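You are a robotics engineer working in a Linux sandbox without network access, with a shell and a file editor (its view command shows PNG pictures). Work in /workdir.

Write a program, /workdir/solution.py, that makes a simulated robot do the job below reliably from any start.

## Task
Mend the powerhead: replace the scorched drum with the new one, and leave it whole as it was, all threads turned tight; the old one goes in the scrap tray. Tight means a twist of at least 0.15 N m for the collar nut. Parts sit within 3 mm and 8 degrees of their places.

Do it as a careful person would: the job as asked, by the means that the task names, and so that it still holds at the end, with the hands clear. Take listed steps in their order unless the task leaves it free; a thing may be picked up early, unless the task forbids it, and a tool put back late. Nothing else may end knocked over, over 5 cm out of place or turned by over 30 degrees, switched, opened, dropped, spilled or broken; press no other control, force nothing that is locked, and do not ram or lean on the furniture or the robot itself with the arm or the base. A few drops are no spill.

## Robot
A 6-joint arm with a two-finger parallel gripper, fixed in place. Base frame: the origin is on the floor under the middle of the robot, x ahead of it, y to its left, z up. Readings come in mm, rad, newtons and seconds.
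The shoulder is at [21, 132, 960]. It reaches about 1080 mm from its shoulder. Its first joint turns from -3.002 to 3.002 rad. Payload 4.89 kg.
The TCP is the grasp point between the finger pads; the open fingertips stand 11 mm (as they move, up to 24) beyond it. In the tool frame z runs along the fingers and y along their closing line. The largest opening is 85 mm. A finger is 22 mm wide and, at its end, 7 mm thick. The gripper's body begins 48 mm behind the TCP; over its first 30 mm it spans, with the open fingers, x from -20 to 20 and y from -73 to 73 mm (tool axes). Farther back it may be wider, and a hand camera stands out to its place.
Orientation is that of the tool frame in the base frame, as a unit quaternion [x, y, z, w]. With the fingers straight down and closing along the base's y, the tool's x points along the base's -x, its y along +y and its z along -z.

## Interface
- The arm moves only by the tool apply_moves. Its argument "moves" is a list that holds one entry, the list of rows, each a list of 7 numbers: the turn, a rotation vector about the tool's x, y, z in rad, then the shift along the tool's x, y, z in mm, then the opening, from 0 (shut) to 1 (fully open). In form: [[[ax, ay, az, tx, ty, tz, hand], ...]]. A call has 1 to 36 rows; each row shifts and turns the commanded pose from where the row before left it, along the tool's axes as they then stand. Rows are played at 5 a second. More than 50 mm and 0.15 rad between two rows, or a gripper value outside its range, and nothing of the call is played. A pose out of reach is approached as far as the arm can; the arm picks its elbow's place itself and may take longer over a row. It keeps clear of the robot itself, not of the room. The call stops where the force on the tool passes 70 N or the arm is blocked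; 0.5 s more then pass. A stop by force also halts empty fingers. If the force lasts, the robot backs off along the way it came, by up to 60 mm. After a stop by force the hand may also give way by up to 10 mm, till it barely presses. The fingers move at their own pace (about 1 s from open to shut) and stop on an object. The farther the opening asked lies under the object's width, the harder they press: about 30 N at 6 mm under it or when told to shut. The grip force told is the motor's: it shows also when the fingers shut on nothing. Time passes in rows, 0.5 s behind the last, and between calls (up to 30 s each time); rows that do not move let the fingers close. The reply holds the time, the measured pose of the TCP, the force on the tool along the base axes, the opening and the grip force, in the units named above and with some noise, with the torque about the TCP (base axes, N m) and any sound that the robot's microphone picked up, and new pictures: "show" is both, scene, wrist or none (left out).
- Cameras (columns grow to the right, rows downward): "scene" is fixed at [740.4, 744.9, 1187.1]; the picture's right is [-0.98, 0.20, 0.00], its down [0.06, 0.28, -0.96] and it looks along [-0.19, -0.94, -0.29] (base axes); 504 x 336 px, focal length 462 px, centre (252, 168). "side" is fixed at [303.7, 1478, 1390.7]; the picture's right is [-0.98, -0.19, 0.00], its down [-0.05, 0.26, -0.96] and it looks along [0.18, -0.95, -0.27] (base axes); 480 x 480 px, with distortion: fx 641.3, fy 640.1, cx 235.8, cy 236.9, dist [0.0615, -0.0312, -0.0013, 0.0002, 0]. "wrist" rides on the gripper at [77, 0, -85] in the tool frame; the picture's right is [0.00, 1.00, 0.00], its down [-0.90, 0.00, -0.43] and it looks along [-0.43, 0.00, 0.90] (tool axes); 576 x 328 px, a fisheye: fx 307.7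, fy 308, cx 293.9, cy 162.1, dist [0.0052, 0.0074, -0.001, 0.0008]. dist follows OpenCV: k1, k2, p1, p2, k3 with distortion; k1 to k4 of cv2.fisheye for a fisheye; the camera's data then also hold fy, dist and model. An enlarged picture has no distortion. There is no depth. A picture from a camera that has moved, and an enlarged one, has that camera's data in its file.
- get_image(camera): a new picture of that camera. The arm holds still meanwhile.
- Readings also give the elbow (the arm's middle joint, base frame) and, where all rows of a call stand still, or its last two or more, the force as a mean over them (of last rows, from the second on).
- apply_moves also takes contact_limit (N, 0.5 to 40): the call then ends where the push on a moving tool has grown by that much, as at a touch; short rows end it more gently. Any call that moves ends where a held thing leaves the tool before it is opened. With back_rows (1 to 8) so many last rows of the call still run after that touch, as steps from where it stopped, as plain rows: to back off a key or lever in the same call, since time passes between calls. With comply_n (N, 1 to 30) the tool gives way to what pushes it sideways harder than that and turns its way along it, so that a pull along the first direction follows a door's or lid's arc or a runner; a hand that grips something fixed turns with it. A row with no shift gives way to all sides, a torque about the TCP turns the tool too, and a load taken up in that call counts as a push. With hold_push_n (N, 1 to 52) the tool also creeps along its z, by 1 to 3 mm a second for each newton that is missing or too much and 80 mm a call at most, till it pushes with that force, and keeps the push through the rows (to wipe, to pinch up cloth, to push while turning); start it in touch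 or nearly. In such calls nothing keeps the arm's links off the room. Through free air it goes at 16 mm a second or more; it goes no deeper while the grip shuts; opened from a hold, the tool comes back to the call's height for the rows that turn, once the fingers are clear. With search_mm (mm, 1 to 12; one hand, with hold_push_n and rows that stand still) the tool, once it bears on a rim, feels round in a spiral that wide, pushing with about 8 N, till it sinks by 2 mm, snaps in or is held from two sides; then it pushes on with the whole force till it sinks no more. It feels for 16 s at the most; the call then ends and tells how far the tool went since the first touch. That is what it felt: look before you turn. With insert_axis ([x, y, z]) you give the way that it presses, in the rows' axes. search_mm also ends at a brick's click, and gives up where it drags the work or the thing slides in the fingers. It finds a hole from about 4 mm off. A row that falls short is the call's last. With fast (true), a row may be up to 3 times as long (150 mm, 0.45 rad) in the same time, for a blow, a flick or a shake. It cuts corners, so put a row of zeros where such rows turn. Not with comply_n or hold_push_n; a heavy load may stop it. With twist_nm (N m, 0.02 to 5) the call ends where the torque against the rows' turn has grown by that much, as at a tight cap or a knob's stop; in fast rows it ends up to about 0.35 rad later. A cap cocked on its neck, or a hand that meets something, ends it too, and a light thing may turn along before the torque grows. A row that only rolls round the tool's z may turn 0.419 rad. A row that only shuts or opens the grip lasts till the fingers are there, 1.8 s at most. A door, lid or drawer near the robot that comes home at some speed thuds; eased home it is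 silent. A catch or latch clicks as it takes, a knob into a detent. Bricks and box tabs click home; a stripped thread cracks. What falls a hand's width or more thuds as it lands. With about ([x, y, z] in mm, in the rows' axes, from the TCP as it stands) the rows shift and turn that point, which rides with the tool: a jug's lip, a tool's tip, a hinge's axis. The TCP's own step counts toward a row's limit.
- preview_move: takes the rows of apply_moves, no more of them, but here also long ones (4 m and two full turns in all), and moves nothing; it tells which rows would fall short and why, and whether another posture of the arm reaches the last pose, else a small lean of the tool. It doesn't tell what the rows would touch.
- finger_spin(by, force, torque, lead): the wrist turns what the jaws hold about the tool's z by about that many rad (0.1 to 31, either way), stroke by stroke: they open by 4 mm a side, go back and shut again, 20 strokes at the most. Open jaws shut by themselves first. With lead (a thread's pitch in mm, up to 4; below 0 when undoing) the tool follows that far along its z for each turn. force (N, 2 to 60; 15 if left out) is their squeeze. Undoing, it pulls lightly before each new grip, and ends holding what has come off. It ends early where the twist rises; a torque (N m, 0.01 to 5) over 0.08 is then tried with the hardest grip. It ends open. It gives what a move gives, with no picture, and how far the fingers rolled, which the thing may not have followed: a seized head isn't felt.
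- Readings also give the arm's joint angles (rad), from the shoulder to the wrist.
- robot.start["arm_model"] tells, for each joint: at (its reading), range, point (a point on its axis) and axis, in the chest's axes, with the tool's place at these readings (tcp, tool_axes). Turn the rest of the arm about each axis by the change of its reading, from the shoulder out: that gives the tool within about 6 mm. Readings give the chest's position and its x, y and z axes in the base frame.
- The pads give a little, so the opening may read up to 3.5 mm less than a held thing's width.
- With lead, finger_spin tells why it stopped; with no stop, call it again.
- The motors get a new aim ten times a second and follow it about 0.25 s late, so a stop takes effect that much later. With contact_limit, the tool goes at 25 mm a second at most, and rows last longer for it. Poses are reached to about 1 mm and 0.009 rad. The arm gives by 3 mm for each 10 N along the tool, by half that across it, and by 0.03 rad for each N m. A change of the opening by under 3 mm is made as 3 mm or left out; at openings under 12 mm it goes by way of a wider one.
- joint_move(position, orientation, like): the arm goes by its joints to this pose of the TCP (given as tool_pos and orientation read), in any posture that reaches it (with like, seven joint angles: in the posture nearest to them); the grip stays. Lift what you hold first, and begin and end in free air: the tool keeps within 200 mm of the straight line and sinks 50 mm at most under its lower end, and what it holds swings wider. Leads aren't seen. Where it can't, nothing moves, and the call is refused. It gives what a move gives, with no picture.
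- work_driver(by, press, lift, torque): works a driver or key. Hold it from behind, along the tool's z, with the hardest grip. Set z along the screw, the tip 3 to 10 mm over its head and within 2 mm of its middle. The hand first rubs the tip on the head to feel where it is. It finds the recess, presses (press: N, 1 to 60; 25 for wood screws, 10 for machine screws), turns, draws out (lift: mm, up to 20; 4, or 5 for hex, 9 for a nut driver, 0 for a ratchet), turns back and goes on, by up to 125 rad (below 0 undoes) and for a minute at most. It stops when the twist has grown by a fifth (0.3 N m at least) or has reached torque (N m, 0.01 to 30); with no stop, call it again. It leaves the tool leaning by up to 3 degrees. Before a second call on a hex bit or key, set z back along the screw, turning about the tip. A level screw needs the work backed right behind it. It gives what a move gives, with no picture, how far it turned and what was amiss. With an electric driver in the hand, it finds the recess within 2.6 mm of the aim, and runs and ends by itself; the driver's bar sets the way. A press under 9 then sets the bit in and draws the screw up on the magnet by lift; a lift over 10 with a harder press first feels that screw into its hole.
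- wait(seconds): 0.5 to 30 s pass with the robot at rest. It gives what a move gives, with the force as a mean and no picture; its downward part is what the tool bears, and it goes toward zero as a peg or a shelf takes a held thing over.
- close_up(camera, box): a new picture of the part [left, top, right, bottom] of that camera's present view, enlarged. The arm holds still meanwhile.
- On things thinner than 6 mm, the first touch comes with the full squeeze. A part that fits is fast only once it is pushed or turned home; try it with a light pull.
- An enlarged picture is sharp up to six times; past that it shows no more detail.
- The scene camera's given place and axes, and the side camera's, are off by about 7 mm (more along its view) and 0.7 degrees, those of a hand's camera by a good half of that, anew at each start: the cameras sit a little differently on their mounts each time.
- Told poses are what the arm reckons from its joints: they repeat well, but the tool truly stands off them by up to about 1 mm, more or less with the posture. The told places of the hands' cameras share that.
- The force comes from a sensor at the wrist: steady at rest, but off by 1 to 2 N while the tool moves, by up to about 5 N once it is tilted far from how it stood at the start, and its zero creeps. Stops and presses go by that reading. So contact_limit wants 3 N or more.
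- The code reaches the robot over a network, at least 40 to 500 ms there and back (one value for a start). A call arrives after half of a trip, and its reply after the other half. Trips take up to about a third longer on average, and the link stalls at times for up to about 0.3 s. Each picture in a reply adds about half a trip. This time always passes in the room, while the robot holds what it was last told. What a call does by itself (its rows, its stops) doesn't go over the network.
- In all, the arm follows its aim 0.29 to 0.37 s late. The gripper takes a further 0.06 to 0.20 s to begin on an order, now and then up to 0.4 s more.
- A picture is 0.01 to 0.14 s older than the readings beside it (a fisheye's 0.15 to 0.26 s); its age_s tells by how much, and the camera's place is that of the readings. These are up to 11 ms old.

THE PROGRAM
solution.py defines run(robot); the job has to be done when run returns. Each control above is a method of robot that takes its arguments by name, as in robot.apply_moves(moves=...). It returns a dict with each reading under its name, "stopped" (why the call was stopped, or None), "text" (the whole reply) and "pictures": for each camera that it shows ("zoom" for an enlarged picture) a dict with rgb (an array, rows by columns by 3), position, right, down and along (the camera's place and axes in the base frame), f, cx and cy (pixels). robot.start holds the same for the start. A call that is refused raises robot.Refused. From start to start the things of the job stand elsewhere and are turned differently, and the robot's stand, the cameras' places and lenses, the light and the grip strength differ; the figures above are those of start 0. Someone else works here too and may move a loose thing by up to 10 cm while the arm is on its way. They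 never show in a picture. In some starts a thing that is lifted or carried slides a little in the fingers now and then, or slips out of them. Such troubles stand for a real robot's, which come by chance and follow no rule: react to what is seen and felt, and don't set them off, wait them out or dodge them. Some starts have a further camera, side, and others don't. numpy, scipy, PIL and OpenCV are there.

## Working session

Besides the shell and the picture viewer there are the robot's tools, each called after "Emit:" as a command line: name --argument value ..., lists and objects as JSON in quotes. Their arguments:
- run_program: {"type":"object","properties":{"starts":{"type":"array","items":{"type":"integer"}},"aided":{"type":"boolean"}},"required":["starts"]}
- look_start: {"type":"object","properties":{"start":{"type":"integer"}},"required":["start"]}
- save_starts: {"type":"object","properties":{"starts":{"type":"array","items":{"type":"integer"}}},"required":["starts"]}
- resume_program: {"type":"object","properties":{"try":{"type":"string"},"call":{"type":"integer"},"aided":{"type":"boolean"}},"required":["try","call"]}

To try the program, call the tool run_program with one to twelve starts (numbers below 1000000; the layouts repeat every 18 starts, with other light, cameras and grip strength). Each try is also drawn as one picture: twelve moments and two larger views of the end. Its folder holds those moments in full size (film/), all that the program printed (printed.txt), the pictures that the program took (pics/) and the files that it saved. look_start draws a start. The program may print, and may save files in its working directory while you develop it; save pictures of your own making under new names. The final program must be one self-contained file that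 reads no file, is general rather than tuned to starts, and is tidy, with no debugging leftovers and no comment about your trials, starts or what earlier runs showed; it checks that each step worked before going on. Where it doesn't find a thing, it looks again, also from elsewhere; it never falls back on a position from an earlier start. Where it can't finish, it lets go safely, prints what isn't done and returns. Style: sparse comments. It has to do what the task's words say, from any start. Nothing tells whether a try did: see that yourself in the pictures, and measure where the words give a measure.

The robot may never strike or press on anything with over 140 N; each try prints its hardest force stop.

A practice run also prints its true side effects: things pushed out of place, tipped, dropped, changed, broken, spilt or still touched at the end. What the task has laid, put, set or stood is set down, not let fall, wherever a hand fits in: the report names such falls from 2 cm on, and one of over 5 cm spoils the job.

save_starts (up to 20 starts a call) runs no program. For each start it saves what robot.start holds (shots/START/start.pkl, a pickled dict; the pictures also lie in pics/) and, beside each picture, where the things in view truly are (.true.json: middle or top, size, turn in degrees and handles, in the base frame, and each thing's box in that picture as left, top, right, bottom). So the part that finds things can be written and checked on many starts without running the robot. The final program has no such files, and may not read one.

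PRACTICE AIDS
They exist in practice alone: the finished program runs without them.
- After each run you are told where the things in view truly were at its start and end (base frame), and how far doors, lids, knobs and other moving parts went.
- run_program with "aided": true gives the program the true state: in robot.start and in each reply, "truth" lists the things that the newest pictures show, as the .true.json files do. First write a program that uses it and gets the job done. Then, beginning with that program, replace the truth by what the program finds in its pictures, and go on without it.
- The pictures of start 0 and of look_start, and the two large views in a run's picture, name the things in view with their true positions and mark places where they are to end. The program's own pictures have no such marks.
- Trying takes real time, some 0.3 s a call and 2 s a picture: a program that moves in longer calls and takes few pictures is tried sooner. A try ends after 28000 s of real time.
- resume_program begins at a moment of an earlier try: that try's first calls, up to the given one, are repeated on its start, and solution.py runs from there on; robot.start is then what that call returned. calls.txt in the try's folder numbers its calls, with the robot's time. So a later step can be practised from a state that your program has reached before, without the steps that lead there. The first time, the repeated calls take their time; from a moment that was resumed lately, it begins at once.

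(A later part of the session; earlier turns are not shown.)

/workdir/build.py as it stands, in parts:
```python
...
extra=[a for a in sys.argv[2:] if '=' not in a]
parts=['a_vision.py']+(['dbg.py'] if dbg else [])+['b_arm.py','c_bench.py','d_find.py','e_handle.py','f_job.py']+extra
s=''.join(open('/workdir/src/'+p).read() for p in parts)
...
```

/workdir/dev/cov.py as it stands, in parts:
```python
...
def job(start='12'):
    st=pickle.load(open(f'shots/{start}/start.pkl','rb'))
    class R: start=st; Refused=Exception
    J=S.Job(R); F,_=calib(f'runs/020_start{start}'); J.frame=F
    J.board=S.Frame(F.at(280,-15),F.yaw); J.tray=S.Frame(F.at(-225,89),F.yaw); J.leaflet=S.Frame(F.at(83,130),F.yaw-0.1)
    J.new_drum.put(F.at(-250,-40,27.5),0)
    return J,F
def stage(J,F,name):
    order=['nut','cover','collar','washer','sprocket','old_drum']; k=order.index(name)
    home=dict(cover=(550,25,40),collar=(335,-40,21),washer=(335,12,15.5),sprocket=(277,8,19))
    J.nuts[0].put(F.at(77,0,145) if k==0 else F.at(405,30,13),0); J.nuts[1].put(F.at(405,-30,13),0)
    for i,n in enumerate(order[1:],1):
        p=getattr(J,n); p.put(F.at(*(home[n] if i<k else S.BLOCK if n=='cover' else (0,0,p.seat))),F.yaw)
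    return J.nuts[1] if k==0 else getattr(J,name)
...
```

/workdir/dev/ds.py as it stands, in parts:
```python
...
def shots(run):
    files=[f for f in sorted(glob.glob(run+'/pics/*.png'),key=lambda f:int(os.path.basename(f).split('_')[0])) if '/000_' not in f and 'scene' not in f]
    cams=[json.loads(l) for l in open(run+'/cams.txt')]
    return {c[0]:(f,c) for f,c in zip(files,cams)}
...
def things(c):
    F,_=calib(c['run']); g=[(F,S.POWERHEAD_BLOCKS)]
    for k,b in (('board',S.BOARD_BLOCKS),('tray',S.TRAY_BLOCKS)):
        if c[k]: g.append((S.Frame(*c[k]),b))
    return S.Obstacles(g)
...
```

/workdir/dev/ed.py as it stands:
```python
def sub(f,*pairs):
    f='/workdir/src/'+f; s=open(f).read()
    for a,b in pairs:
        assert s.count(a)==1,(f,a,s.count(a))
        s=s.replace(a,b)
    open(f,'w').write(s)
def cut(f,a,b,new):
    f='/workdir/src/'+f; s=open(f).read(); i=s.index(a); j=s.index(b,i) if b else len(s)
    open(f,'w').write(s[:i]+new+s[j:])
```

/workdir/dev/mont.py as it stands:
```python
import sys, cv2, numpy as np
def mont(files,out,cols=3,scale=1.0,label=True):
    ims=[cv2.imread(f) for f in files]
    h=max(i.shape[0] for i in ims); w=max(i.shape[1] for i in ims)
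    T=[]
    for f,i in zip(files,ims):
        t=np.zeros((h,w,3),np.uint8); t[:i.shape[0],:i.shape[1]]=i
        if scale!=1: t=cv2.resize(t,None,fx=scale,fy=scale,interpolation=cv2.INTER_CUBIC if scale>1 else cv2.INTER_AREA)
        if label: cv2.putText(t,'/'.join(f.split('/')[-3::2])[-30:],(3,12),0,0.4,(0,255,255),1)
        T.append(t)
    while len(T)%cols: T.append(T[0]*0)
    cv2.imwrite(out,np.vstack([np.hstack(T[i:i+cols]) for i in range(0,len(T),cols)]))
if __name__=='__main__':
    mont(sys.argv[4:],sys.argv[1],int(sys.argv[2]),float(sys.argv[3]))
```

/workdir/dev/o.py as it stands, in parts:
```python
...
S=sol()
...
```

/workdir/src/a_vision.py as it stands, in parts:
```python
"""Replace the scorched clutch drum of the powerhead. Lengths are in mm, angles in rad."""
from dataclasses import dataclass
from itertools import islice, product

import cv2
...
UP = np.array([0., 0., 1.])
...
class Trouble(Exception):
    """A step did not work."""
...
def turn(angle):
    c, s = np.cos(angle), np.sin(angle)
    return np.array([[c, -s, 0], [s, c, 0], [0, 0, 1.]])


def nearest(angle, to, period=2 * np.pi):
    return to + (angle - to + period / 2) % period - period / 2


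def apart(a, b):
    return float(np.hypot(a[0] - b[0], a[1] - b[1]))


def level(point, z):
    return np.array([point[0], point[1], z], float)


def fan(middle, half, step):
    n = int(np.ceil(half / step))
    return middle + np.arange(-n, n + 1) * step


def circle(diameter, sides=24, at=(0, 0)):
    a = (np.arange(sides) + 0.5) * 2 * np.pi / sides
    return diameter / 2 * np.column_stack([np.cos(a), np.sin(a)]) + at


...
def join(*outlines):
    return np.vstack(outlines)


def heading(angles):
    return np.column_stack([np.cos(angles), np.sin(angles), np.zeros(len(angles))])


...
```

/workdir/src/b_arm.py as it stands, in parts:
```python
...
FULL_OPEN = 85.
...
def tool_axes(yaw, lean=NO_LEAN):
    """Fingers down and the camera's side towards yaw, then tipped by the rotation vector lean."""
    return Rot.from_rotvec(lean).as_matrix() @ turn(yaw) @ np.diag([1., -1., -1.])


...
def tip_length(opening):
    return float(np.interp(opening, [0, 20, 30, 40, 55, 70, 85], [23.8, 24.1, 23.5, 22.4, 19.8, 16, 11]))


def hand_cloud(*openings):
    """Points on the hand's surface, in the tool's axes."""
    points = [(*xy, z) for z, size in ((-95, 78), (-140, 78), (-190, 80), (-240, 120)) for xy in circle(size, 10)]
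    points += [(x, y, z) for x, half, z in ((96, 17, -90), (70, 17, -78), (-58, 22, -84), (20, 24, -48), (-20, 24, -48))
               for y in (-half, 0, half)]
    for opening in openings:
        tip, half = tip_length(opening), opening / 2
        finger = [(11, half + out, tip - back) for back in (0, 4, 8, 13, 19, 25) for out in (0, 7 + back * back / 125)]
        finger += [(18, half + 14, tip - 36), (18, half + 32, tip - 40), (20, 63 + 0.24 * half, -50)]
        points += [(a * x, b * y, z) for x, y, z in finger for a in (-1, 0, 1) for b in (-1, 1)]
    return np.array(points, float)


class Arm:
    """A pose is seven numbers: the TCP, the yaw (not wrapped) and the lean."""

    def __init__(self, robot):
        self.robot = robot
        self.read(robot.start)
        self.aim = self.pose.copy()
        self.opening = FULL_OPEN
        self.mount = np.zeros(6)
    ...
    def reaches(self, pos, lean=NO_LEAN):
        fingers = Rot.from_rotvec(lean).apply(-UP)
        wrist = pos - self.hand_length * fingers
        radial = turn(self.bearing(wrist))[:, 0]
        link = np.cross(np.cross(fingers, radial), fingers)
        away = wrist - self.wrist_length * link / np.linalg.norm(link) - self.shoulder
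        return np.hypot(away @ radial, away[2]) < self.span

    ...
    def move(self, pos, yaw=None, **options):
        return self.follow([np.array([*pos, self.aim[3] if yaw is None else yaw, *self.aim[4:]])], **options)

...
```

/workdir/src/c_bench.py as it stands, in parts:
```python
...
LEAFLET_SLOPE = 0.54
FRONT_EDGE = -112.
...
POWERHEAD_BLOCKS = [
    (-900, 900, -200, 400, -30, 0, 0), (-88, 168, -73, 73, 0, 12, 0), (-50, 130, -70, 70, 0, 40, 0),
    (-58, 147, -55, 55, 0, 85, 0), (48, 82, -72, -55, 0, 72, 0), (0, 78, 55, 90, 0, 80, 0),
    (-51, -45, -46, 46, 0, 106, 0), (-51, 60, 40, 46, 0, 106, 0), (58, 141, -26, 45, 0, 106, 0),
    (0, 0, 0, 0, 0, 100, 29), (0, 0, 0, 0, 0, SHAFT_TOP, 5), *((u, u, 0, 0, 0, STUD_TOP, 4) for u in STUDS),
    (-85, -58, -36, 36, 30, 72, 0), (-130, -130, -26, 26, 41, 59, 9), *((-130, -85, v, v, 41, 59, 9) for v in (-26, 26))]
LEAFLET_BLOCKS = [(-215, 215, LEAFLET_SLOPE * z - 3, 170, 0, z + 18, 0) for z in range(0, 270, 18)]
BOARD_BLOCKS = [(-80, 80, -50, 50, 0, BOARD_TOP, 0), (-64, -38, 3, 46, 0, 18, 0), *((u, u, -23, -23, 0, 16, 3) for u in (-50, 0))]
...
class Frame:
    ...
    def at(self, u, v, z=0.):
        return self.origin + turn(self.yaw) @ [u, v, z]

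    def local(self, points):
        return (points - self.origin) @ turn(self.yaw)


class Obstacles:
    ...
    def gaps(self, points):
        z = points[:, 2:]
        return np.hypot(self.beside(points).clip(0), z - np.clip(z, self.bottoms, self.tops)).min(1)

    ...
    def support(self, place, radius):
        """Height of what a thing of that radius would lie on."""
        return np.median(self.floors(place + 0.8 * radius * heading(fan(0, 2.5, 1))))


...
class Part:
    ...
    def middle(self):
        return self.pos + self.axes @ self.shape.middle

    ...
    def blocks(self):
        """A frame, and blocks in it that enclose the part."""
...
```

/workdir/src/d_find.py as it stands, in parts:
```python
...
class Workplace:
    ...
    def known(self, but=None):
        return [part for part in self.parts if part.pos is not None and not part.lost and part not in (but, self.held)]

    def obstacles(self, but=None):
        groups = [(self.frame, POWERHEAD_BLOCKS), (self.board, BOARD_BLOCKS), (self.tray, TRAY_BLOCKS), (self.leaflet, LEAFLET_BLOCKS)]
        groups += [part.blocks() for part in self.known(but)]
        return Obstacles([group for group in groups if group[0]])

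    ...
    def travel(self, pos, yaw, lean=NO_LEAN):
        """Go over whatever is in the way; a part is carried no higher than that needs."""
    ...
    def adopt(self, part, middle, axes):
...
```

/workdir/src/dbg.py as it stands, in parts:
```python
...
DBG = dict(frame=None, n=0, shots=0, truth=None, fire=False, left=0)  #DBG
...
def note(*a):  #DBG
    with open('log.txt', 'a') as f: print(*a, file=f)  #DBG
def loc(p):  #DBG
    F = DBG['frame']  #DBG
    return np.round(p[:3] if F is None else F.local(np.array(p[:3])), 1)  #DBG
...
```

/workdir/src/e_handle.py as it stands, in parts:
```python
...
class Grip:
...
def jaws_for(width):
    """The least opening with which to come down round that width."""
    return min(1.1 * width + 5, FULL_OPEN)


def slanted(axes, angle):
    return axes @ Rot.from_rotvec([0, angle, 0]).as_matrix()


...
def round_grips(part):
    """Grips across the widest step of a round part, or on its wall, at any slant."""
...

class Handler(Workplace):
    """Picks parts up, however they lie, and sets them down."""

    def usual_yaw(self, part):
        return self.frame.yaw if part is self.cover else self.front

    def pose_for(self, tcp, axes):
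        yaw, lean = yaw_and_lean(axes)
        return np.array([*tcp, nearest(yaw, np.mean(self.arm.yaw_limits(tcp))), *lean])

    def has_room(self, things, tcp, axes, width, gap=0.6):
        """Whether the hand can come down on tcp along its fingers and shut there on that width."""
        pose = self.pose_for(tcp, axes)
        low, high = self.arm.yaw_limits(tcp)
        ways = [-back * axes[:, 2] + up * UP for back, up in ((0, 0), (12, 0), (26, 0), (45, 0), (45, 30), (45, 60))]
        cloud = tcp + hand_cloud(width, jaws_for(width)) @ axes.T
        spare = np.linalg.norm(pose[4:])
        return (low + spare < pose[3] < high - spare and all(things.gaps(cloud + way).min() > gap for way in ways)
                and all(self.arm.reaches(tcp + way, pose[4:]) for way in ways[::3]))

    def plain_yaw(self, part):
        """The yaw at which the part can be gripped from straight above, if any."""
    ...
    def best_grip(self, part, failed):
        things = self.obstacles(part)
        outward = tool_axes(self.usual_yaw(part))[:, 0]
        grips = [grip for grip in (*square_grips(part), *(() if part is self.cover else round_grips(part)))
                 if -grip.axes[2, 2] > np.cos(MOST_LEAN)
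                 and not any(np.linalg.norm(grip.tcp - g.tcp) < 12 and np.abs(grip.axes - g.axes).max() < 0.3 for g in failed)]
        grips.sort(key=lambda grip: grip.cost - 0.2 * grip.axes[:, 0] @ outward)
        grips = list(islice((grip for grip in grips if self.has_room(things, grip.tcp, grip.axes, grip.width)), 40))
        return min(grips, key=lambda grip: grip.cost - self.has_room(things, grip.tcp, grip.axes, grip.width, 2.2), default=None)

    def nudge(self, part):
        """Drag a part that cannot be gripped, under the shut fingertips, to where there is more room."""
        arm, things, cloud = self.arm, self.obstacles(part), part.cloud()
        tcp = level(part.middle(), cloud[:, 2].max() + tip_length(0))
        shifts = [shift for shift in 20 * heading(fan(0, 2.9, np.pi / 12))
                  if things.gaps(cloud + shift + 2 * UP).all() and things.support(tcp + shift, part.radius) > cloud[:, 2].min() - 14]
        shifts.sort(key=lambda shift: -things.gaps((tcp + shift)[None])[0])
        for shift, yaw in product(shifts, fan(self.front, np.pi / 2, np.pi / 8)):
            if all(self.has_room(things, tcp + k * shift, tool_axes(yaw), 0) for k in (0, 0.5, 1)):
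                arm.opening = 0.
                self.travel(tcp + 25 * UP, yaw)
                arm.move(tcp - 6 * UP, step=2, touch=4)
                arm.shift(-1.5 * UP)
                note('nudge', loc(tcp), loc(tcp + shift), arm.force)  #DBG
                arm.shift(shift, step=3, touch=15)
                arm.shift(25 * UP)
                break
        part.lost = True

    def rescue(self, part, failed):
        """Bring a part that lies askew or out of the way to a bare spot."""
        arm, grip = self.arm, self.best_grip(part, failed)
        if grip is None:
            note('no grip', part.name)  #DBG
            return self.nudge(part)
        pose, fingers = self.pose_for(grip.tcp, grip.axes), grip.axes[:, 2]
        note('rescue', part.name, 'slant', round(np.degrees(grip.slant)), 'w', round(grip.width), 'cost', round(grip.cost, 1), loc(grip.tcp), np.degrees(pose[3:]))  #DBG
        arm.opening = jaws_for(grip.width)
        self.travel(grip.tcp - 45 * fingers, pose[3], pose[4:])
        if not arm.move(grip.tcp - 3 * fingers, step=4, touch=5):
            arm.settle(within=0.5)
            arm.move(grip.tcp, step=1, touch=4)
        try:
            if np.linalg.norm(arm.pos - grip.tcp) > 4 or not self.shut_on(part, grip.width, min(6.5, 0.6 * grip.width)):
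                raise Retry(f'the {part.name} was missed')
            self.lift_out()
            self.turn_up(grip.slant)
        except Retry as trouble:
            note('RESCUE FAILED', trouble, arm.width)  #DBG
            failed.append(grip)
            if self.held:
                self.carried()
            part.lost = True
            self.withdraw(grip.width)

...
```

View /tmp/m.png

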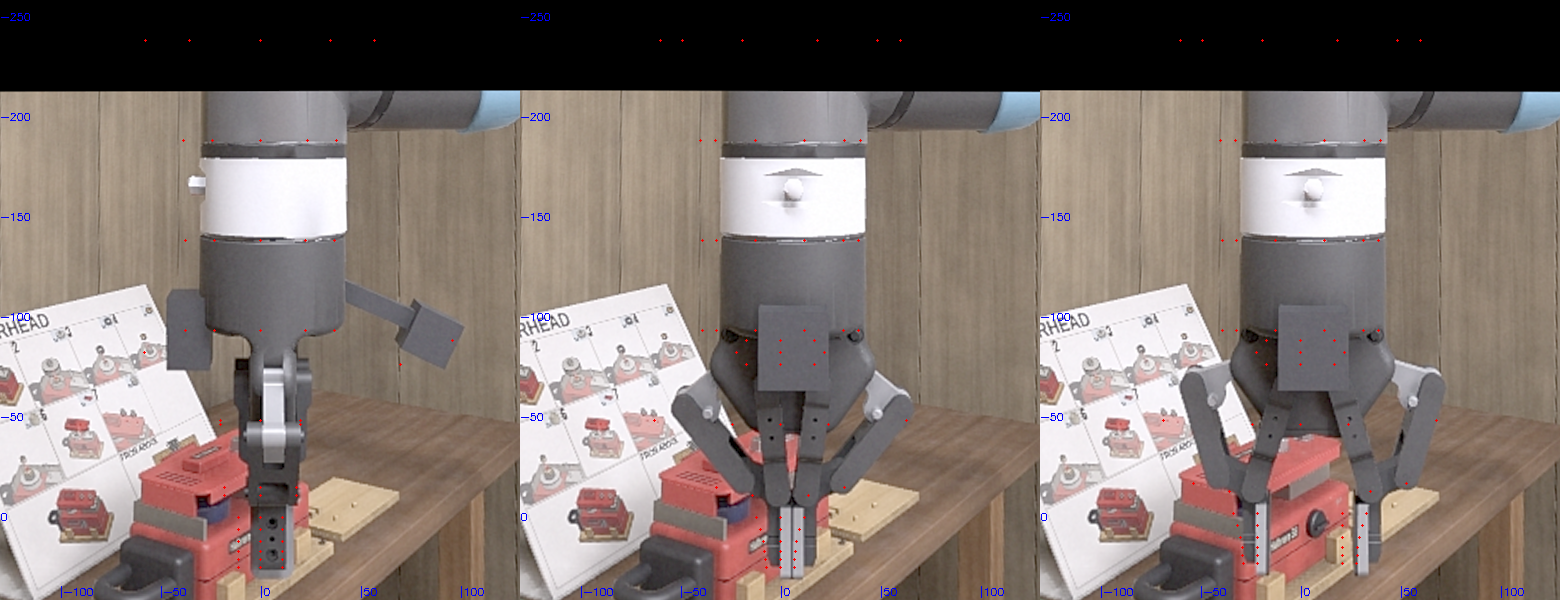

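View /tmp/m2.png

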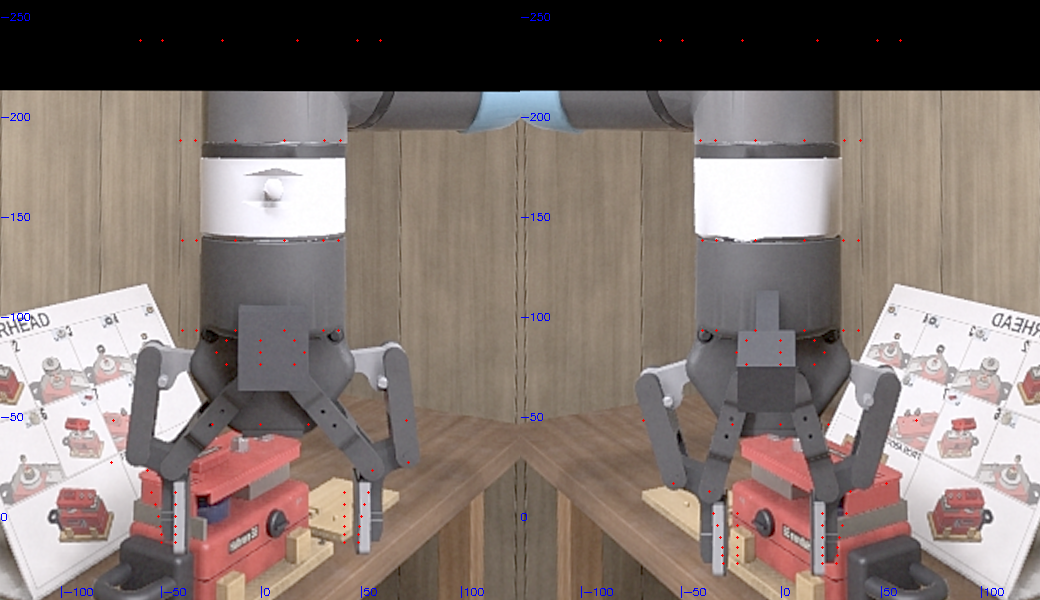

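```bash
cd /workdir && grep -n -A8 "^nudge" runs/023_start6/log.txt | cut -c1-200 | head -30; python3 -c "import mujoco" ; python3 -c "import pybullet"; nproc
```

```text
581:nudge [187.3   3.4  44.6] [187.2  23.4  44.6] [3.7 1.1 3.2]
582-  [1342] nudge<rescue n=7 [15.0] p=[186.8  23.7  50.2] d=[-0.3  0.1  0.3] yaw=45 f=[ 0.2 -0.8  0.1] tz=0.03 w=0.0  
583-  [1343] nudge<rescue n=2  p=[186.8  23.7  75.3] d=[-0.3  0.1  0.2] yaw=45 f=[ 0.6 -0.5  0.1] tz=0.0 w=0.0  
584-  [1348] travel<views_of n=17  p=[122.7  53.1 149.6] d=[-0.4  0.3  0.2] yaw=134 f=[ 0.34 -0.79  0.4 ] tz=0.02 w=84.7  
585-  [1350] travel<views_of n=7  p=[188.  -26.7 150.3] d=[-0.7  0.1 -0.3] yaw=134 f=[ 0.73 -0.62  0.12] tz=0.0 w=84.7  
586-  [1352] travel<views_of n=8  p=[252.3  53.3 102.3] d=[ 0.   0.1 -0.1] yaw=135 f=[ 0.79 -0.6   0.14] tz=0.03 w=84.7  
587-inspect rim sprocket 205 at [187.3   3.4   9.2] s=0.95 c=0.95 [187.1   3.4  10.1] tilt 20 T[186.6   3.1   9.8] y-130 t20 z[720.0, 741.0]
588-no grip rim sprocket
589-  [1362] travel<nudge n=17  p=[186.9   3.8  69.4] d=[ 0.2 -0.4 -0.3] yaw=45 f=[ 1.1  -0.49 -0.14] tz=0.04 w=0.0  
--
592:nudge [187.1   3.4  44.1] [187.   23.4  44.1] [1.4 0.4 2.9]
593-  [1368] nudge<rescue n=7 [15.0] p=[187.3  23.9  50.3] d=[-0.3  0.   0.7] yaw=45 f=[ 0.8 -0.6  0.3] tz=0.01 w=0.0  
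594-  [1370] nudge<rescue n=2  p=[187.2  23.7  76.4] d=[-0.2  0.2 -0.4] yaw=45 f=[ 0.6 -0.5  0.1] tz=-0.01 w=0.0  
595-  [1374] travel<views_of n=17  p=[121.9  53.8 149.8] d=[ 0.2 -0.4  0. ] yaw=135 f=[ 0.4  -0.55  0.13] tz=0.03 w=84.7  
596-  [1376] travel<views_of n=7  p=[186.8 -26.7 150.3] d=[ 0.3  0.1 -0.3] yaw=135 f=[ 0.65 -0.52  0.22] tz=0.05 w=84.7  
597-  [1379] travel<views_of n=8  p=[252.1  53.5 102.5] d=[ 0.  -0.1 -0.3] yaw=135 f=[ 0.73 -0.54  0.21] tz=0.01 w=84.7  
598-inspect rim sprocket 208 at [187.1   3.4   9.2] s=0.90 c=0.95 [187.3   3.5  10.1] tilt 20 T[186.6   3.1   9.8] y-130 t20 z[720.0, 741.0]
599-no grip rim sprocket
600-  [1389] travel<nudge n=17  p=[187.6   3.4  69.5] d=[-0.3  0.1 -0.4] yaw=45 f=[ 0.52 -0.61  0.11] tz=0.04 w=0.0  
--
603:nudge [187.3   3.5  44.1] [187.2  23.5  44.1] [0.9 0.2 4.3]
604-  [1395] nudge<rescue n=7 [15.0] p=[187.   13.3  52.3] d=[ 0.2 10.5 -1.2] yaw=45 f=[4.  0.2 1.2] tz=-0.13 w=0.0 stopped in row 5: the force on the tool changed  
605-  [1396] nudge<rescue n=2  p=[187.4  12.7  76.3] d=[-0.4  0.6  1. ] yaw=45 f=[ 0.4 -0.8 -0.1] tz=0.0 w=0.0  
606-  [1400] travel<views_of n=17  p=[122.3  52.9 149.1] d=[0.  0.6 0.7] yaw=135 f=[ 0.43 -0.44  0.18] tz=0.03 w=84.7  
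607-  [1403] travel<views_of n=7  p=[187.3 -27.1 149.4] d=[0.  0.6 0.6] yaw=135 f=[ 0.46 -0.74  0.23] tz=0.05 w=84.7  
608-  [1405] travel<views_of n=8  p=[252.3  53.3 102.2] d=[0.  0.2 0. ] yaw=135 f=[ 0.36 -0.73  0.38] tz=0.03 w=84.7  
609-inspect rim sprocket 211 at [187.3   3.5   9.2] s=0.99 c=0.96 [187.1   3.3  10.3] tilt 20 T[186.6   3.1   9.8] y-130 t20 z[720.0, 741.0]
610-no grip rim sprocket
611-  [1415] travel<nudge n=17  p=[187.    2.9  69.4] d=[ 0.1  0.4 -0.1] yaw=45 f=[ 0.63 -0.66  0.52] tz=0.03 w=0.0  
--
2Traceback (most recent call last):
  File "<string>", line 1, in <module>
    import pybullet
ModuleNotFoundError: No module named 'pybullet'
```

```bash
cd /workdir && python3 -c "import mujoco; print(mujoco.__version__)"; grep -E "^(board|leaflet|tray)" runs/023_start6/log.txt | head -4; python3 - <<'EOF'
import sys; sys.path.insert(0,'/workdir/dev')
from ds import *
from mont import mont
sh=shots('runs/023_start6')
mont([sh[k][0] for k in (181,182,183,184)],'/tmp/m.png',2,1.2)
EOF
sed -n 530,580p runs/023_start6/log.txt | grep -E "^rescue|rescue<take n=1" | cut -c1-200
```

```text
3.10.0
board #14: [280.3 -14.   10. ] yaw=224.8 s=0.86 
leaflet #14: [125. 100.   0.] yaw=219.6 s=0.43 T[132.  196.6 132.8] y-139 t0 z[720.0, 985.0]
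tray 9944.0 #14: [-224.8   87.1   28. ] yaw=225.1 s=0.62 T[-225.3   89.    13.8] y-135 t0 z[720.0, 748.0]
rescue rim sprocket slant 60 w 36 cost -0.5 [196.6   3.6  27.1] [ 45.79  29.07 -28.28   0.  ]
  [1218] rescue<take n=11 [5.0] p=[202.5   3.4  34. ] d=[-3.9  0.2 -4.7] yaw=46 f=[-0.9 -0.9  0. ] tz=0.07 w=43.9 stopped in row 11: the force on the tool changed 
rescue rim sprocket slant -60 w 36 cost -0.5 [196.4   3.7  27.2] [226.02  29.14 -28.13   0.  ]
  [1250] rescue<take n=11 [5.0] p=[201.8   4.   34.4] d=[-3.4 -0.3 -4.9] yaw=226 f=[-1.2 -1.1  0.9] tz=0.07 w=45.1 stopped in row 11: the force on the tool changed 
rescue rim sprocket slant 75 w 36 cost 1.7 [198.   -5.3  27.6] [ 22.75  11.66 -57.33   0.  ]
  [1281] rescue<take n=11 [5.0] p=[210.3 -12.7  37.4] d=[-10.1   6.   -8.2] yaw=23 f=[ 0.2 -1.8 -2.1] tz=0.28 w=45.1 stopped in row 10: the force on the tool changed 
rescue rim sprocket slant -60 w 36 cost 2.1 [194.1  -4.6  32.4] [200.43   4.85 -43.45   0.  ]
  [1312] rescue<take n=11 [5.0] p=[203.4 -11.3  44.4] d=[-7.6  5.4 -9.8] yaw=200 f=[ 0.5 -0.9 -1.7] tz=0.17 w=45.1 stopped in row 10: the force on the tool changed 
```

View /tmp/m.png

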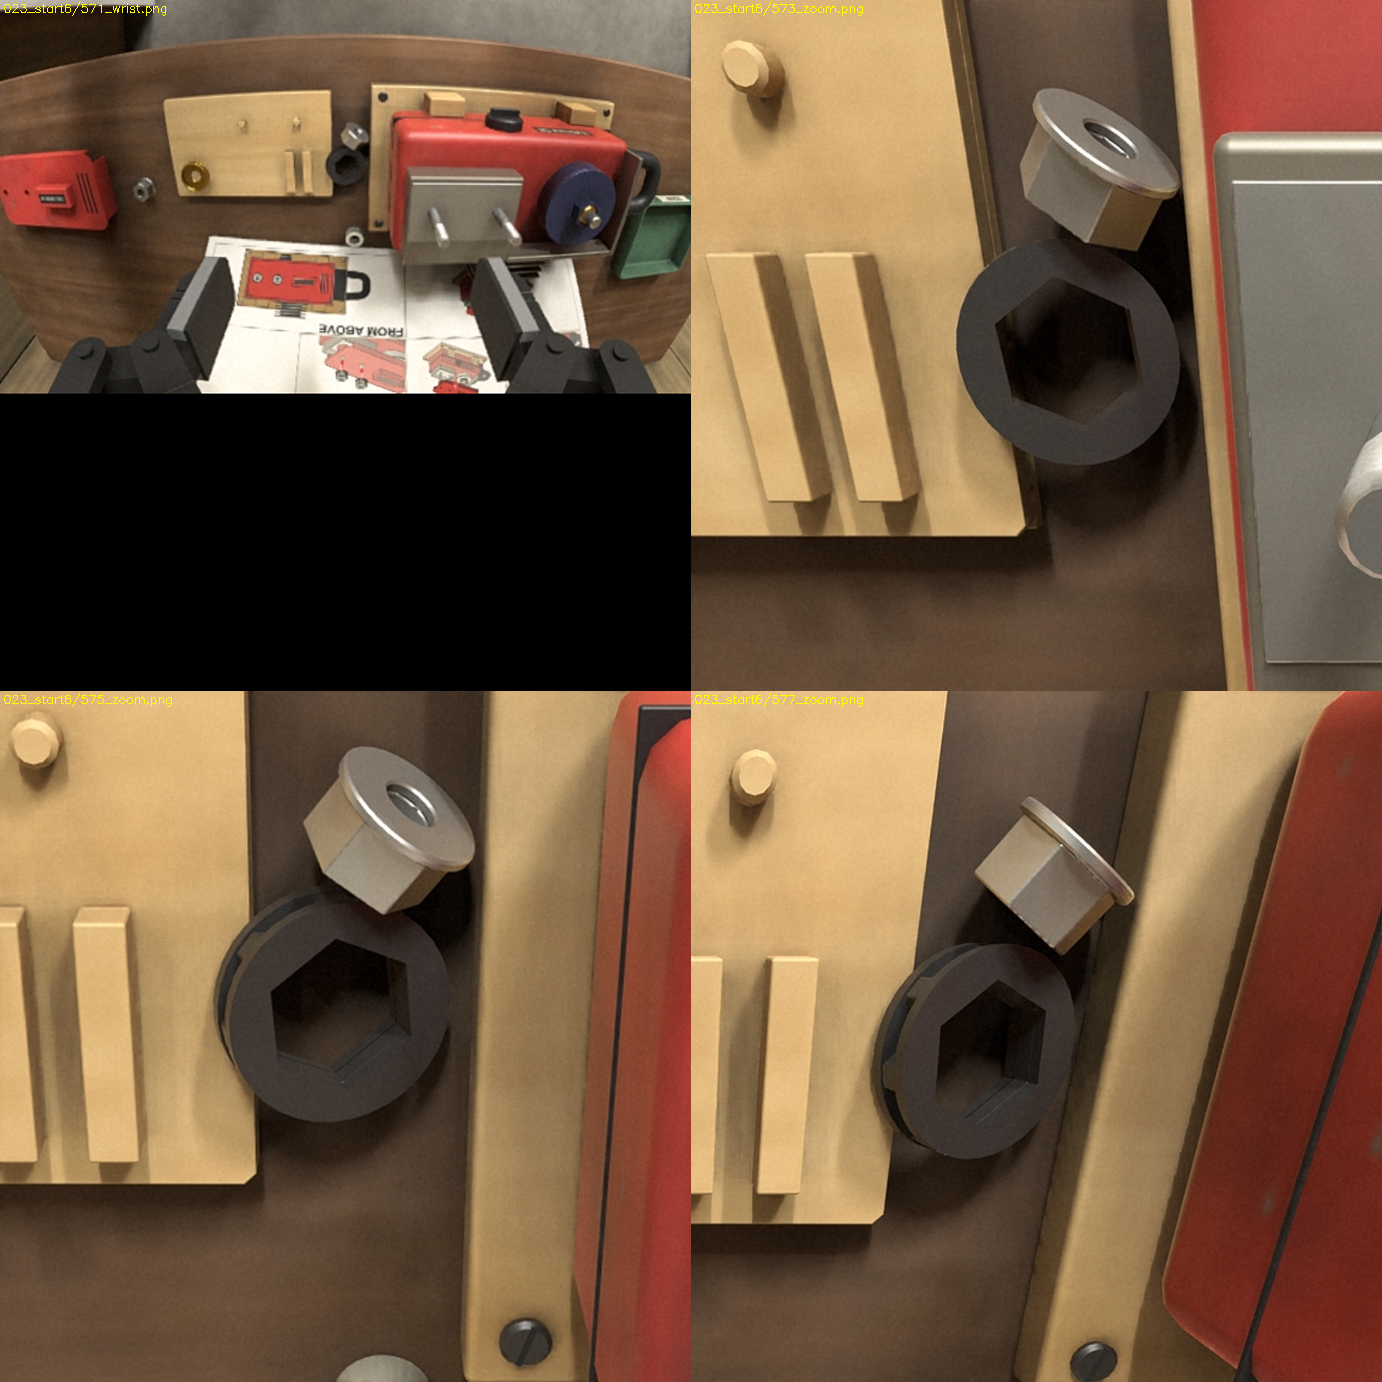

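```bash
cd /workdir && cp -r src src_023 && python3 - <<'EOF'
import sys; sys.path.insert(0,'dev')
from ed import *
cut('b_arm.py','def hand_cloud(*openings):','class Arm:','''def ribbon(*corners):
    """Points on a strip along corners, each given as half the strip's width and a place in the other two axes."""
    lines = [np.linspace(a, b, int(np.linalg.norm(np.subtract(a, b)) / 7) + 2)[:-1] for a, b in zip(corners, corners[1:])]
    return np.array([(across, *place) for half, *place in join(*lines, corners[-1])
                     for across in np.linspace(-half, half, int(half / 3.7) + 2)])


WRIST = join(
    [(*xy, z) for z, size in ((-96, 72), (-108, 76), (-125, 76), (-150, 76), (-190, 80), (-240, 120)) for xy in circle(size, 20)],
    ribbon((19, -38, -80), (19, -20, -48), (19, 20, -48), (19, 38, -80)),
    ribbon((5, 40, -110), (14, 62, -92), (14, 87, -78), (14, 98, -103))[:, [1, 0, 2]],
    ribbon((18, -31, -78), (18, -55, -78), (18, -55, -120))[:, [1, 0, 2]])


@lru_cache(64)
def hand_cloud(*openings):
    """Points on the hand's surface, in the tool's axes."""
    fingers = [ribbon((11, half, tip - 28), (11, half, tip), (11, half + 7, tip), (11, half + 8.3, tip - 13), (11, half + 12, tip - 25),
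                      (17, half + 14, tip - 36), (17, half + 31, tip - 40), (18, 62 + 0.26 * half, -55), (18, 56 + 0.3 * half, -80))
               for half, tip in ((opening / 2, tip_length(opening)) for opening in openings)]
    return join(WRIST, *fingers, *(finger * [1, -1, 1] for finger in fingers))


''')
sub('a_vision.py',("from dataclasses import dataclass\n","from dataclasses import dataclass\nfrom functools import lru_cache\n"))
sub('c_bench.py',("LEAFLET_BLOCKS = [(-215, 215, LEAFLET_SLOPE * z - 3, 170, 0, z + 18, 0) for z in range(0, 270, 18)]",
"LEAFLET_BLOCKS = [(-215, 215, LEAFLET_SLOPE * z - 3, 170, 0, 1.3 * z + 6, 0) for z in 20 * (1.3 ** np.arange(11) - 1)]"))
sub('e_handle.py',
("""        ways = [-back * axes[:, 2] + up * UP for back, up in ((0, 0), (12, 0), (26, 0), (45, 0), (45, 30), (45, 60))]
        cloud = tcp + hand_cloud(width, jaws_for(width)) @ axes.T
        spare = np.linalg.norm(pose[4:])
        return (low + spare < pose[3] < high - spare and all(things.gaps(cloud + way).min() > gap for way in ways)
                and all(self.arm.reaches(tcp + way, pose[4:]) for way in ways[::3]))
""","""        ways = [-back * axes[:, 2] + up * UP for back, up in ((0, 0), (12, 0), (26, 0), (45, 0), (45, 30), (45, 60))]
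        cloud = tcp + hand_cloud(width, jaws_for(width)) @ axes.T
        spare = np.linalg.norm(pose[4:])
        return (low + spare < pose[3] < high - spare and all(self.arm.reaches(tcp + way, pose[4:]) for way in ways[::3])
                and all(things.gaps(cloud[::thin] + way).min() > gap for thin in (13, 1) for way in ways))
"""),
("""class Handler(Workplace):""","""def face_grips(part):
    \"\"\"Grips across the two faces of a part that stands on its edge.\"\"\"
    tip = tip_length(part.height)
    for side, roll in product((1, -1), fan(0, np.pi, np.pi / 12)[1:]):
        axes = slanted(part.axes @ Rot.from_rotvec([side * np.pi / 2, 0, 0]).as_matrix(), roll)
        for past in (0.25, 0, -0.15):
            tcp = part.middle() + axes[:, 2] * (past * part.girth - tip)
            yield Grip(22 - 4 * past + np.arccos(min(-axes[2, 2], 1)), tcp, axes, part.height)


class Handler(Workplace):"""),
("(() if part is self.cover else round_grips(part)))","(() if part is self.cover else (*round_grips(part), *face_grips(part))))"),
)
EOF
python3 - <<'EOF'
import sys; sys.path.insert(0,'/workdir/dev')
from ds import *
print(S.hand_cloud(20,30).shape,S.WRIST.shape, np.array(S.LEAFLET_BLOCKS)[:,[2,5]].T)
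EOF
cat > dev/drop.py <<'EOF'
"""my own rough physics: rest poses of parts let fall along the carry path"""
import sys; sys.path.insert(0,'/workdir/dev')
from cov import *
import mujoco
def geoms(frame,F,blocks):
    out=''
    for u0,u1,v0,v1,z0,z1,r in blocks:
        c=F.local(frame.at((u0+u1)/2,(v0+v1)/2,(z0+z1)/2))/1000; yaw=frame.yaw-F.yaw
        if z1-z0<=0: continue
        if u0==u1 and v0==v1: out+=f'<geom type="cylinder" size="{r/1e3} {(z1-z0)/2e3}" pos="{c[0]} {c[1]} {c[2]}"/>'
        else: out+=f'<geom type="box" size="{((u1-u0)/2+r)/1e3} {((v1-v0)/2+r)/1e3} {(z1-z0)/2e3}" pos="{c[0]} {c[1]} {c[2]}" euler="0 0 {np.degrees(yaw)}"/>'
    return out
def model(J,F,part,damp=0.6):
    w=geoms(F,F,[(-450,800,-112,450,-30,0,0)]+S.POWERHEAD_BLOCKS[1:])+geoms(J.board,F,S.BOARD_BLOCKS)+geoms(J.tray,F,S.TRAY_BLOCKS)
    a=np.arctan(S.LEAFLET_SLOPE); c=F.local(J.leaflet.at(0,150*np.sin(a)+3,150*np.cos(a)))/1e3
    w+=f'<geom type="box" size="0.21 0.002 0.16" pos="{c[0]} {c[1]} {c[2]}" quat="{" ".join(map(str,np.roll((S.Rot.from_euler("z",J.leaflet.yaw-F.yaw)*S.Rot.from_euler("x",-a)).as_quat(),1)))}"/>'
    for p in J.known(part): w+=geoms(p.blocks()[0],F,p.blocks()[1])
    meshes=g=''
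    for k,(c,t,b) in enumerate(part.shape.solid):
        if len(c)>6: g+=f'<geom type="cylinder" size="{np.hypot(*c[0])/1e3} {(t-b)/2e3}" pos="0 0 {(t+b)/2e3}" density="5000"/>'
        else:
            meshes+=f'<mesh name="m{k}" vertex="{" ".join(str(x/1e3) for p in c for z in (t,b) for x in (*p,z))}"/>'; g+=f'<geom type="mesh" mesh="m{k}" density="5000"/>'
    return mujoco.MjModel.from_xml_string(f'<mujoco><option timestep="0.001" cone="elliptic"/><default><geom solref="0.004 {damp}" friction="0.6 0.005 0.00006" condim="6"/></default><asset>{meshes}</asset><worldbody>{w}<body><freejoint/>{g}</body></worldbody></mujoco>')
def fall(m,F,part,pos,vel,rng):
    d=mujoco.MjData(m); d.qpos[:3]=pos/1e3; d.qpos[3:]=np.roll(S.Rot.from_rotvec([*rng.normal(0,.08,2),rng.uniform(-3,3)]).as_quat(),1)
    d.qvel[:3]=vel/1e3; d.qvel[3:]=rng.normal(0,1.5,3)
    for k in range(40):
        mujoco.mj_step(m,d,100)
        if d.qpos[2]<-0.05: return None
        if k>2 and np.abs(d.qvel).max()<0.01: break
    ax=S.turn(F.yaw)@S.Rot.from_quat(np.roll(d.qpos[3:],-1)).as_matrix()
    return F.at(*d.qpos[:3]*1e3)+ax@part.shape.middle,ax
def path(J,F,part):
    """the part's top along the carry from its seat to its home"""
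    home={'collar nut':(405,-30,13),'retaining collar':(335,-40,21),'cup washer':(335,12,15.5),'rim sprocket':(277,8,19)}[part.name]
    seat=(125,0,144) if part.name=='collar nut' else (0,0,126.3)
    a=J.arm; J.held=part; J.frame.yaw=S.nearest(F.yaw,np.pi*1.25); a.opening=0.; a.width=J.grasp_width=part.width
    J.grasp=np.array([0,0,S.tip_length(part.width)-part.depth]); J.grasp_axes=np.diag([1.,-1,-1])
    a.aim=np.array([*F.at(*seat[:2],seat[2]+part.height+10+J.grasp[2]),J.front,0,0,0]); out=[a.aim]
    a.follow=lambda poses,**k: out.extend(poses)
    J.travel(F.at(*home[:2],home[2]+12+J.grasp[2]),J.front); J.held=None
    return np.array([F.local(p[:3])-[0,0,J.grasp[2]] for p in out])
def sample(name,n,seed=0,damp=0.6):
    J,F=job(); part=stage(J,F,name); P=path(J,F,part); m=model(J,F,part,damp); rng=np.random.default_rng(seed)
    s=np.r_[0,np.cumsum(np.linalg.norm(np.diff(P,axis=0),axis=1))]; out=[]
    for k in range(n):
        t=rng.uniform(0,s[-1]); p,q=(np.array([np.interp(x,s,c) for c in P.T]) for x in (t,t+1))
        out.append((p,fall(m,F,part,p,(q-p)*175*rng.choice([-1,1]),rng)))
    return J,F,part,P,out
if __name__=='__main__':
    for name in ('nut','collar','washer','sprocket'):
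        for damp in (1,.5,.25):
            J,F,part,P,out=sample(name,150,0,damp)
            d=np.array([S.apart(F.local(r[0]),p) for p,r in out if r]); t=np.array([np.degrees(np.arccos(r[1][2,2])) for p,r in out if r])
            print(name,damp,'off',sum(r is None for p,r in out),'dist',np.percentile(d,[25,50,75,95]),'tilt',np.histogram(t,[0,5,70,110,175,181])[0])
        print(P.T)
EOF
time python3 dev/drop.py
```

```text
(966, 3) (394, 3) [[ -3.    0.2   4.5   9.9  17.   26.3  38.3  54.   74.3 100.7 135.1]
 [  6.   13.8  23.9  37.1  54.3  76.5 105.5 143.1 192.1 255.7 338.4]]
nut 1 off 1 dist [10.1 12.9 28.4 53.7] tilt [88 13 20  6 22]
nut 0.5 off 2 dist [11.2 14.3 36.8 66.2] tilt [82  6 32  2 26]
nut 0.25 off 11 dist [ 12.6  18.6  44.5 108.4] tilt [79  5 32  1 22]
[[125.  125.  148.3 171.7 195.  218.3 241.7 265.  288.3 311.7 335.  358.3 381.7 405.  405. ]
 [ -0.   -0.   -2.5  -5.   -7.5 -10.  -12.5 -15.  -17.5 -20.  -22.5 -25.  -27.5 -30.  -30. ]
 [167.  169.  169.  169.  154.  114.   74.9  43.   43.   41.   38.   35.   35.   35.   25. ]]
collar 1 off 4 dist [10.2 16.8 25.3 48. ] tilt [90  6 29  6 15]
collar 0.5 off 7 dist [11.3 19.5 35.7 66.9] tilt [72  8 42  4 17]
collar 0.25 off 32 dist [ 17.5  26.8  47.4 126.8] tilt [44  1 49  3 21]
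[[  0.    0.   23.9  47.9  71.8  95.7 119.6 143.6 167.5 191.4 215.4 239.3 263.2 287.1 311.1 335.  335. ]
 [  0.    0.   -2.9  -5.7  -8.6 -11.4 -14.3 -17.1 -20.  -22.9 -25.7 -28.6 -31.4 -34.3 -37.1 -40.  -40. ]
 [147.3 149.3 162.2 167.  167.  167.  167.  167.  167.  124.9 105.5  50.7  41.   39.   39.   34.2  33. ]]
washer 1 off 1 dist [ 7.5 10.9 21.9 42.9] tilt [74 41  1 15 18]
washer 0.5 off 3 dist [ 9.  13.9 26.4 47.2] tilt [67 27  7 23 23]
washer 0.25 off 3 dist [ 10.2  18.4  34.5 102. ] tilt [63 27  6 25 26]
[[  0.    0.   23.9  47.9  71.8  95.7 119.6 143.6 167.5 191.4 215.4 239.3 263.2 287.1 311.1 335.  335. ]
 [  0.    0.    0.9   1.7   2.6   3.4   4.3   5.1   6.    6.9   7.7   8.6   9.4  10.3  11.1  12.   12. ]
 [141.8 143.8 161.5 161.5 161.5 161.5 161.5 161.5 161.5 141.8 115.3  49.8  35.5  35.5  27.5  27.5  27.5]]
sprocket 1 off 1 dist [ 9.1 16.1 27.4 54.4] tilt [35 55  7 32 20]
sprocket 0.5 off 1 dist [10.1 18.1 31.4 68.1] tilt [26 54  5 36 28]
sprocket 0.25 off 8 dist [ 12.8  24.5  37.5 102.7] tilt [30 37  8 49 18]
[[  0.    0.   23.1  46.2  69.2  92.3 115.4 138.5 161.6 184.7 207.8 230.8 253.9 277.  277. ]
 [  0.    0.    0.7   1.3   2.    2.7   3.3   4.    4.7   5.3   6.    6.7   7.3   8.    8. ]
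 [145.3 147.3 165.  165.  165.  165.  165.  165.  165.  164.  125.3  86.2  39.   39.   31. ]]
real	0m33.782s
user	0m33.923s
sys	0m0.039s
```

```bash
cd /workdir && python3 - <<'EOF'
import sys; sys.path.insert(0,'dev')
from ed import *
cut('e_handle.py','    def nudge(self, part):','    def rescue(self','''    def best_drag(self, part):
        """TCP, axes and shift with which the shut fingertips can drag the part to where there is more room."""
        things, cloud, middle = self.obstacles(part), part.cloud(), part.middle()
        top, core = level(middle, cloud[:, 2].max()), 0.8 * cloud + 0.2 * middle + UP

        def room(shift):
            return things.gaps(top + shift + np.outer([12, 40, 90], UP)).sum()

        shifts = []
        for way in heading(fan(0, 3, np.pi / 18)):
            for shift in np.outer([8, 16, 24, 32, 40], way):
                if (not things.gaps(core + shift).all() or things.support(top + shift, part.radius) < cloud[:, 2].min() - 14
                        or self.frame.local(top + shift)[1] < FRONT_EDGE + 35):
                    break
                shifts.append(shift)
        shifts = sorted((shift for shift in shifts if np.linalg.norm(shift) > 10), key=room, reverse=True)
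        for shift, slant, yaw in product(shifts[:24:2], (0, 0.3, -0.3, 0.6, -0.6), fan(self.front, 2.9, np.pi / 12)):
            axes = slanted(tool_axes(yaw), slant)
            tcp = top - axes @ [-11 * np.sign(slant), 0, tip_length(0)]
            if all(self.has_room(things, tcp + k * shift, axes, 0.) for k in (0, 1, 0.5)):
                return tcp, axes, shift
        raise Trouble(f'the {part.name} lies where the fingers cannot get at it')

    def drag(self, part):
        arm = self.arm
        tcp, axes, shift = self.best_drag(part)
        pose = self.pose_for(tcp, axes)
        arm.opening = 0.
        self.travel(tcp - 26 * axes[:, 2], pose[3], pose[4:])
        arm.move(tcp - 3 * axes[:, 2], step=4, touch=4)
        arm.move(tcp - 8 * UP, step=1, touch=3)
        arm.shift(-1.5 * UP)
        note('nudge', loc(tcp), loc(tcp + shift), np.degrees(pose[3:]), arm.force)  #DBG
        arm.shift(shift, step=3, touch=15)
        arm.shift(-26 * axes[:, 2])
        part.pos, part.lost = part.pos + shift / 2, True

''')
sub('e_handle.py',("return self.nudge(part)","return self.drag(part)"),
("    return min(1.1 * width + 5, FULL_OPEN)","    return min(1.1 * width + 5, FULL_OPEN) if width else 0."))
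EOF
cat > dev/cov2.py <<'EOF'
import sys; sys.path.insert(0,'/workdir/dev')
from drop import *
def one(a):
    name,seed,n=a
    J,F,part,P,out=sample(name,n,seed,0.6); R=[]
    for p,r in out:
        if r is None: R.append((name,'off',p,None,0)); continue
        part.lost=False; J.adopt(part,*r); l=(*F.local(r[0]).round().astype(int).tolist(),f't{np.degrees(np.arccos(r[1][2,2])):.0f}'); t=time.time(); res=''
        for k in range(4):
            if J.plain_yaw(part) is not None: res+='plain'; break
            g=J.best_grip(part,[])
            if g: res+='face' if g.cost>20.5 and g.width==part.height else 'grip'; break
            try: tcp,ax,sh=J.best_drag(part)
            except S.Trouble: res+='STUCK'; break
            part.pos=part.pos+sh; res+='drag '
        R.append((name,res,p,l,time.time()-t))
    return R
if __name__=='__main__':
    from collections import Counter
    with Pool(2) as p: R=sum(p.map(one,[(n,s,int(sys.argv[1])//2) for n in sys.argv[2:] for s in range(2)],1),[])
    for n in sys.argv[2:]:
        r=[x for x in R if x[0]==n]; print(n,dict(Counter(x[1] for x in r)),'t mean/max',round(np.mean([x[4] for x in r]),1),round(max(x[4] for x in r)))
        print('   ',[(x[1],x[3] or x[2].round().tolist()) for x in r if x[1] not in('plain','grip','face')])
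EOF
time python3 dev/cov2.py 200 nut collar washer sprocket
```

```text
nut {'plain': 95, 'grip': 97, 'off': 2, 'face': 3, 'drag grip': 1, 'drag face': 2} t mean/max 1.2 4
    [('off', [144.0, -2.0, 169.0]), ('off', [204.0, -8.0, 139.0]), ('drag grip', (183, 29, 11, 't102')), ('drag face', (180, -12, 11, 't99')), ('drag face', (187, 7, 11, 't102'))]
collar {'face': 8, 'grip': 82, 'drag plain': 8, 'plain': 78, 'drag grip': 9, 'off': 12, 'drag drag drag drag ': 3} t mean/max 1.5 11
    [('drag plain', (44, -4, 90, 't0')), ('drag plain', (43, -5, 90, 't180')), ('drag grip', (39, -11, 94, 't90')), ('drag grip', (190, -52, 9, 't90')), ('drag grip', (40, -7, 94, 't90')), ('off', [206.0, -25.0, 113.0]), ('drag plain', (43, -8, 90, 't0')), ('drag drag drag drag ', (40, 30, 94, 't90')), ('off', [76.0, -9.0, 167.0]), ('off', [26.0, -3.0, 163.0]), ('drag grip', (44, -7, 94, 't90')), ('off', [22.0, -3.0, 161.0]), ('drag grip', (35, -27, 94, 't90')), ('off', [186.0, -22.0, 135.0]), ('drag grip', (48, -11, 94, 't90')), ('drag drag drag drag ', (40, 28, 94, 't90')), ('drag plain', (41, -17, 90, 't180')), ('drag plain', (40, -17, 90, 't0')), ('drag plain', (44, -23, 90, 't0')), ('drag grip', (33, -23, 94, 't90')), ('off', [112.0, -13.0, 167.0]), ('off', [66.0, -8.0, 167.0]), ('drag drag drag drag ', (48, 5, 90, 't0')), ('off', [62.0, -7.0, 167.0]), ('drag grip', (48, -22, 94, 't90')), ('off', [30.0, -4.0, 164.0]), ('off', [191.0, -23.0, 126.0]), ('drag plain', (48, -15, 90, 't0')), ('drag grip', (42, -13, 94, 't90')), ('off', [190.0, -23.0, 128.0]), ('off', [143.0, -17.0, 167.0]), ('drag plain', (47, -5, 90, 't180'))]
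washer {'plain': 75, 'drag plain': 4, 'grip': 101, 'drag drag drag drag ': 4, 'drag grip': 12, 'drag drag grip': 2, 'face': 1, 'STUCK': 1} t mean/max 1.5 6
    [('drag plain', (183, 15, 3, 't0')), ('drag drag drag drag ', (34, 20, 100, 't112')), ('drag grip', (184, 10, 3, 't180')), ('drag grip', (184, 27, 3, 't180')), ('drag grip', (184, 2, 3, 't0')), ('drag drag drag drag ', (38, 8, 100, 't112')), ('drag grip', (43, -25, 88, 't180')), ('drag grip', (49, 24, 99, 't128')), ('drag drag grip', (50, 14, 99, 't122')), ('drag grip', (184, 11, 3, 't180')), ('drag drag drag drag ', (44, 25, 97, 't137')), ('drag drag drag drag ', (31, 26, 99, 't120')), ('drag grip', (51, 24, 99, 't120')), ('STUCK', (88, 115, 3, 't180')), ('drag grip', (183, 7, 3, 't180')), ('drag plain', (183, 7, 3, 't0')), ('drag grip', (132, 92, 3, 't180')), ('drag plain', (184, 18, 3, 't0')), ('drag grip', (184, 5, 3, 't0')), ('drag drag grip', (50, 14, 99, 't124')), ('drag plain', (185, 18, 3, 't0')), ('drag grip', (52, 4, 100, 't90')), ('drag grip', (184, 2, 3, 't0'))]
sprocket {'grip': 126, 'plain': 64, 'off': 3, 'STUCK': 1, 'face': 3, 'drag grip': 3} t mean/max 1.1 4
    [('off', [141.0, 4.0, 165.0]), ('STUCK', (39, 21, 101, 't137')), ('off', [36.0, 1.0, 165.0]), ('drag grip', (36, 20, 102, 't128')), ('drag grip', (49, 18, 102, 't127')), ('drag grip', (50, 116, 4, 't0')), ('off', [102.0, 3.0, 165.0])]
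real	8m59.468s
user	17m23.896s
sys	0m0.150s
```

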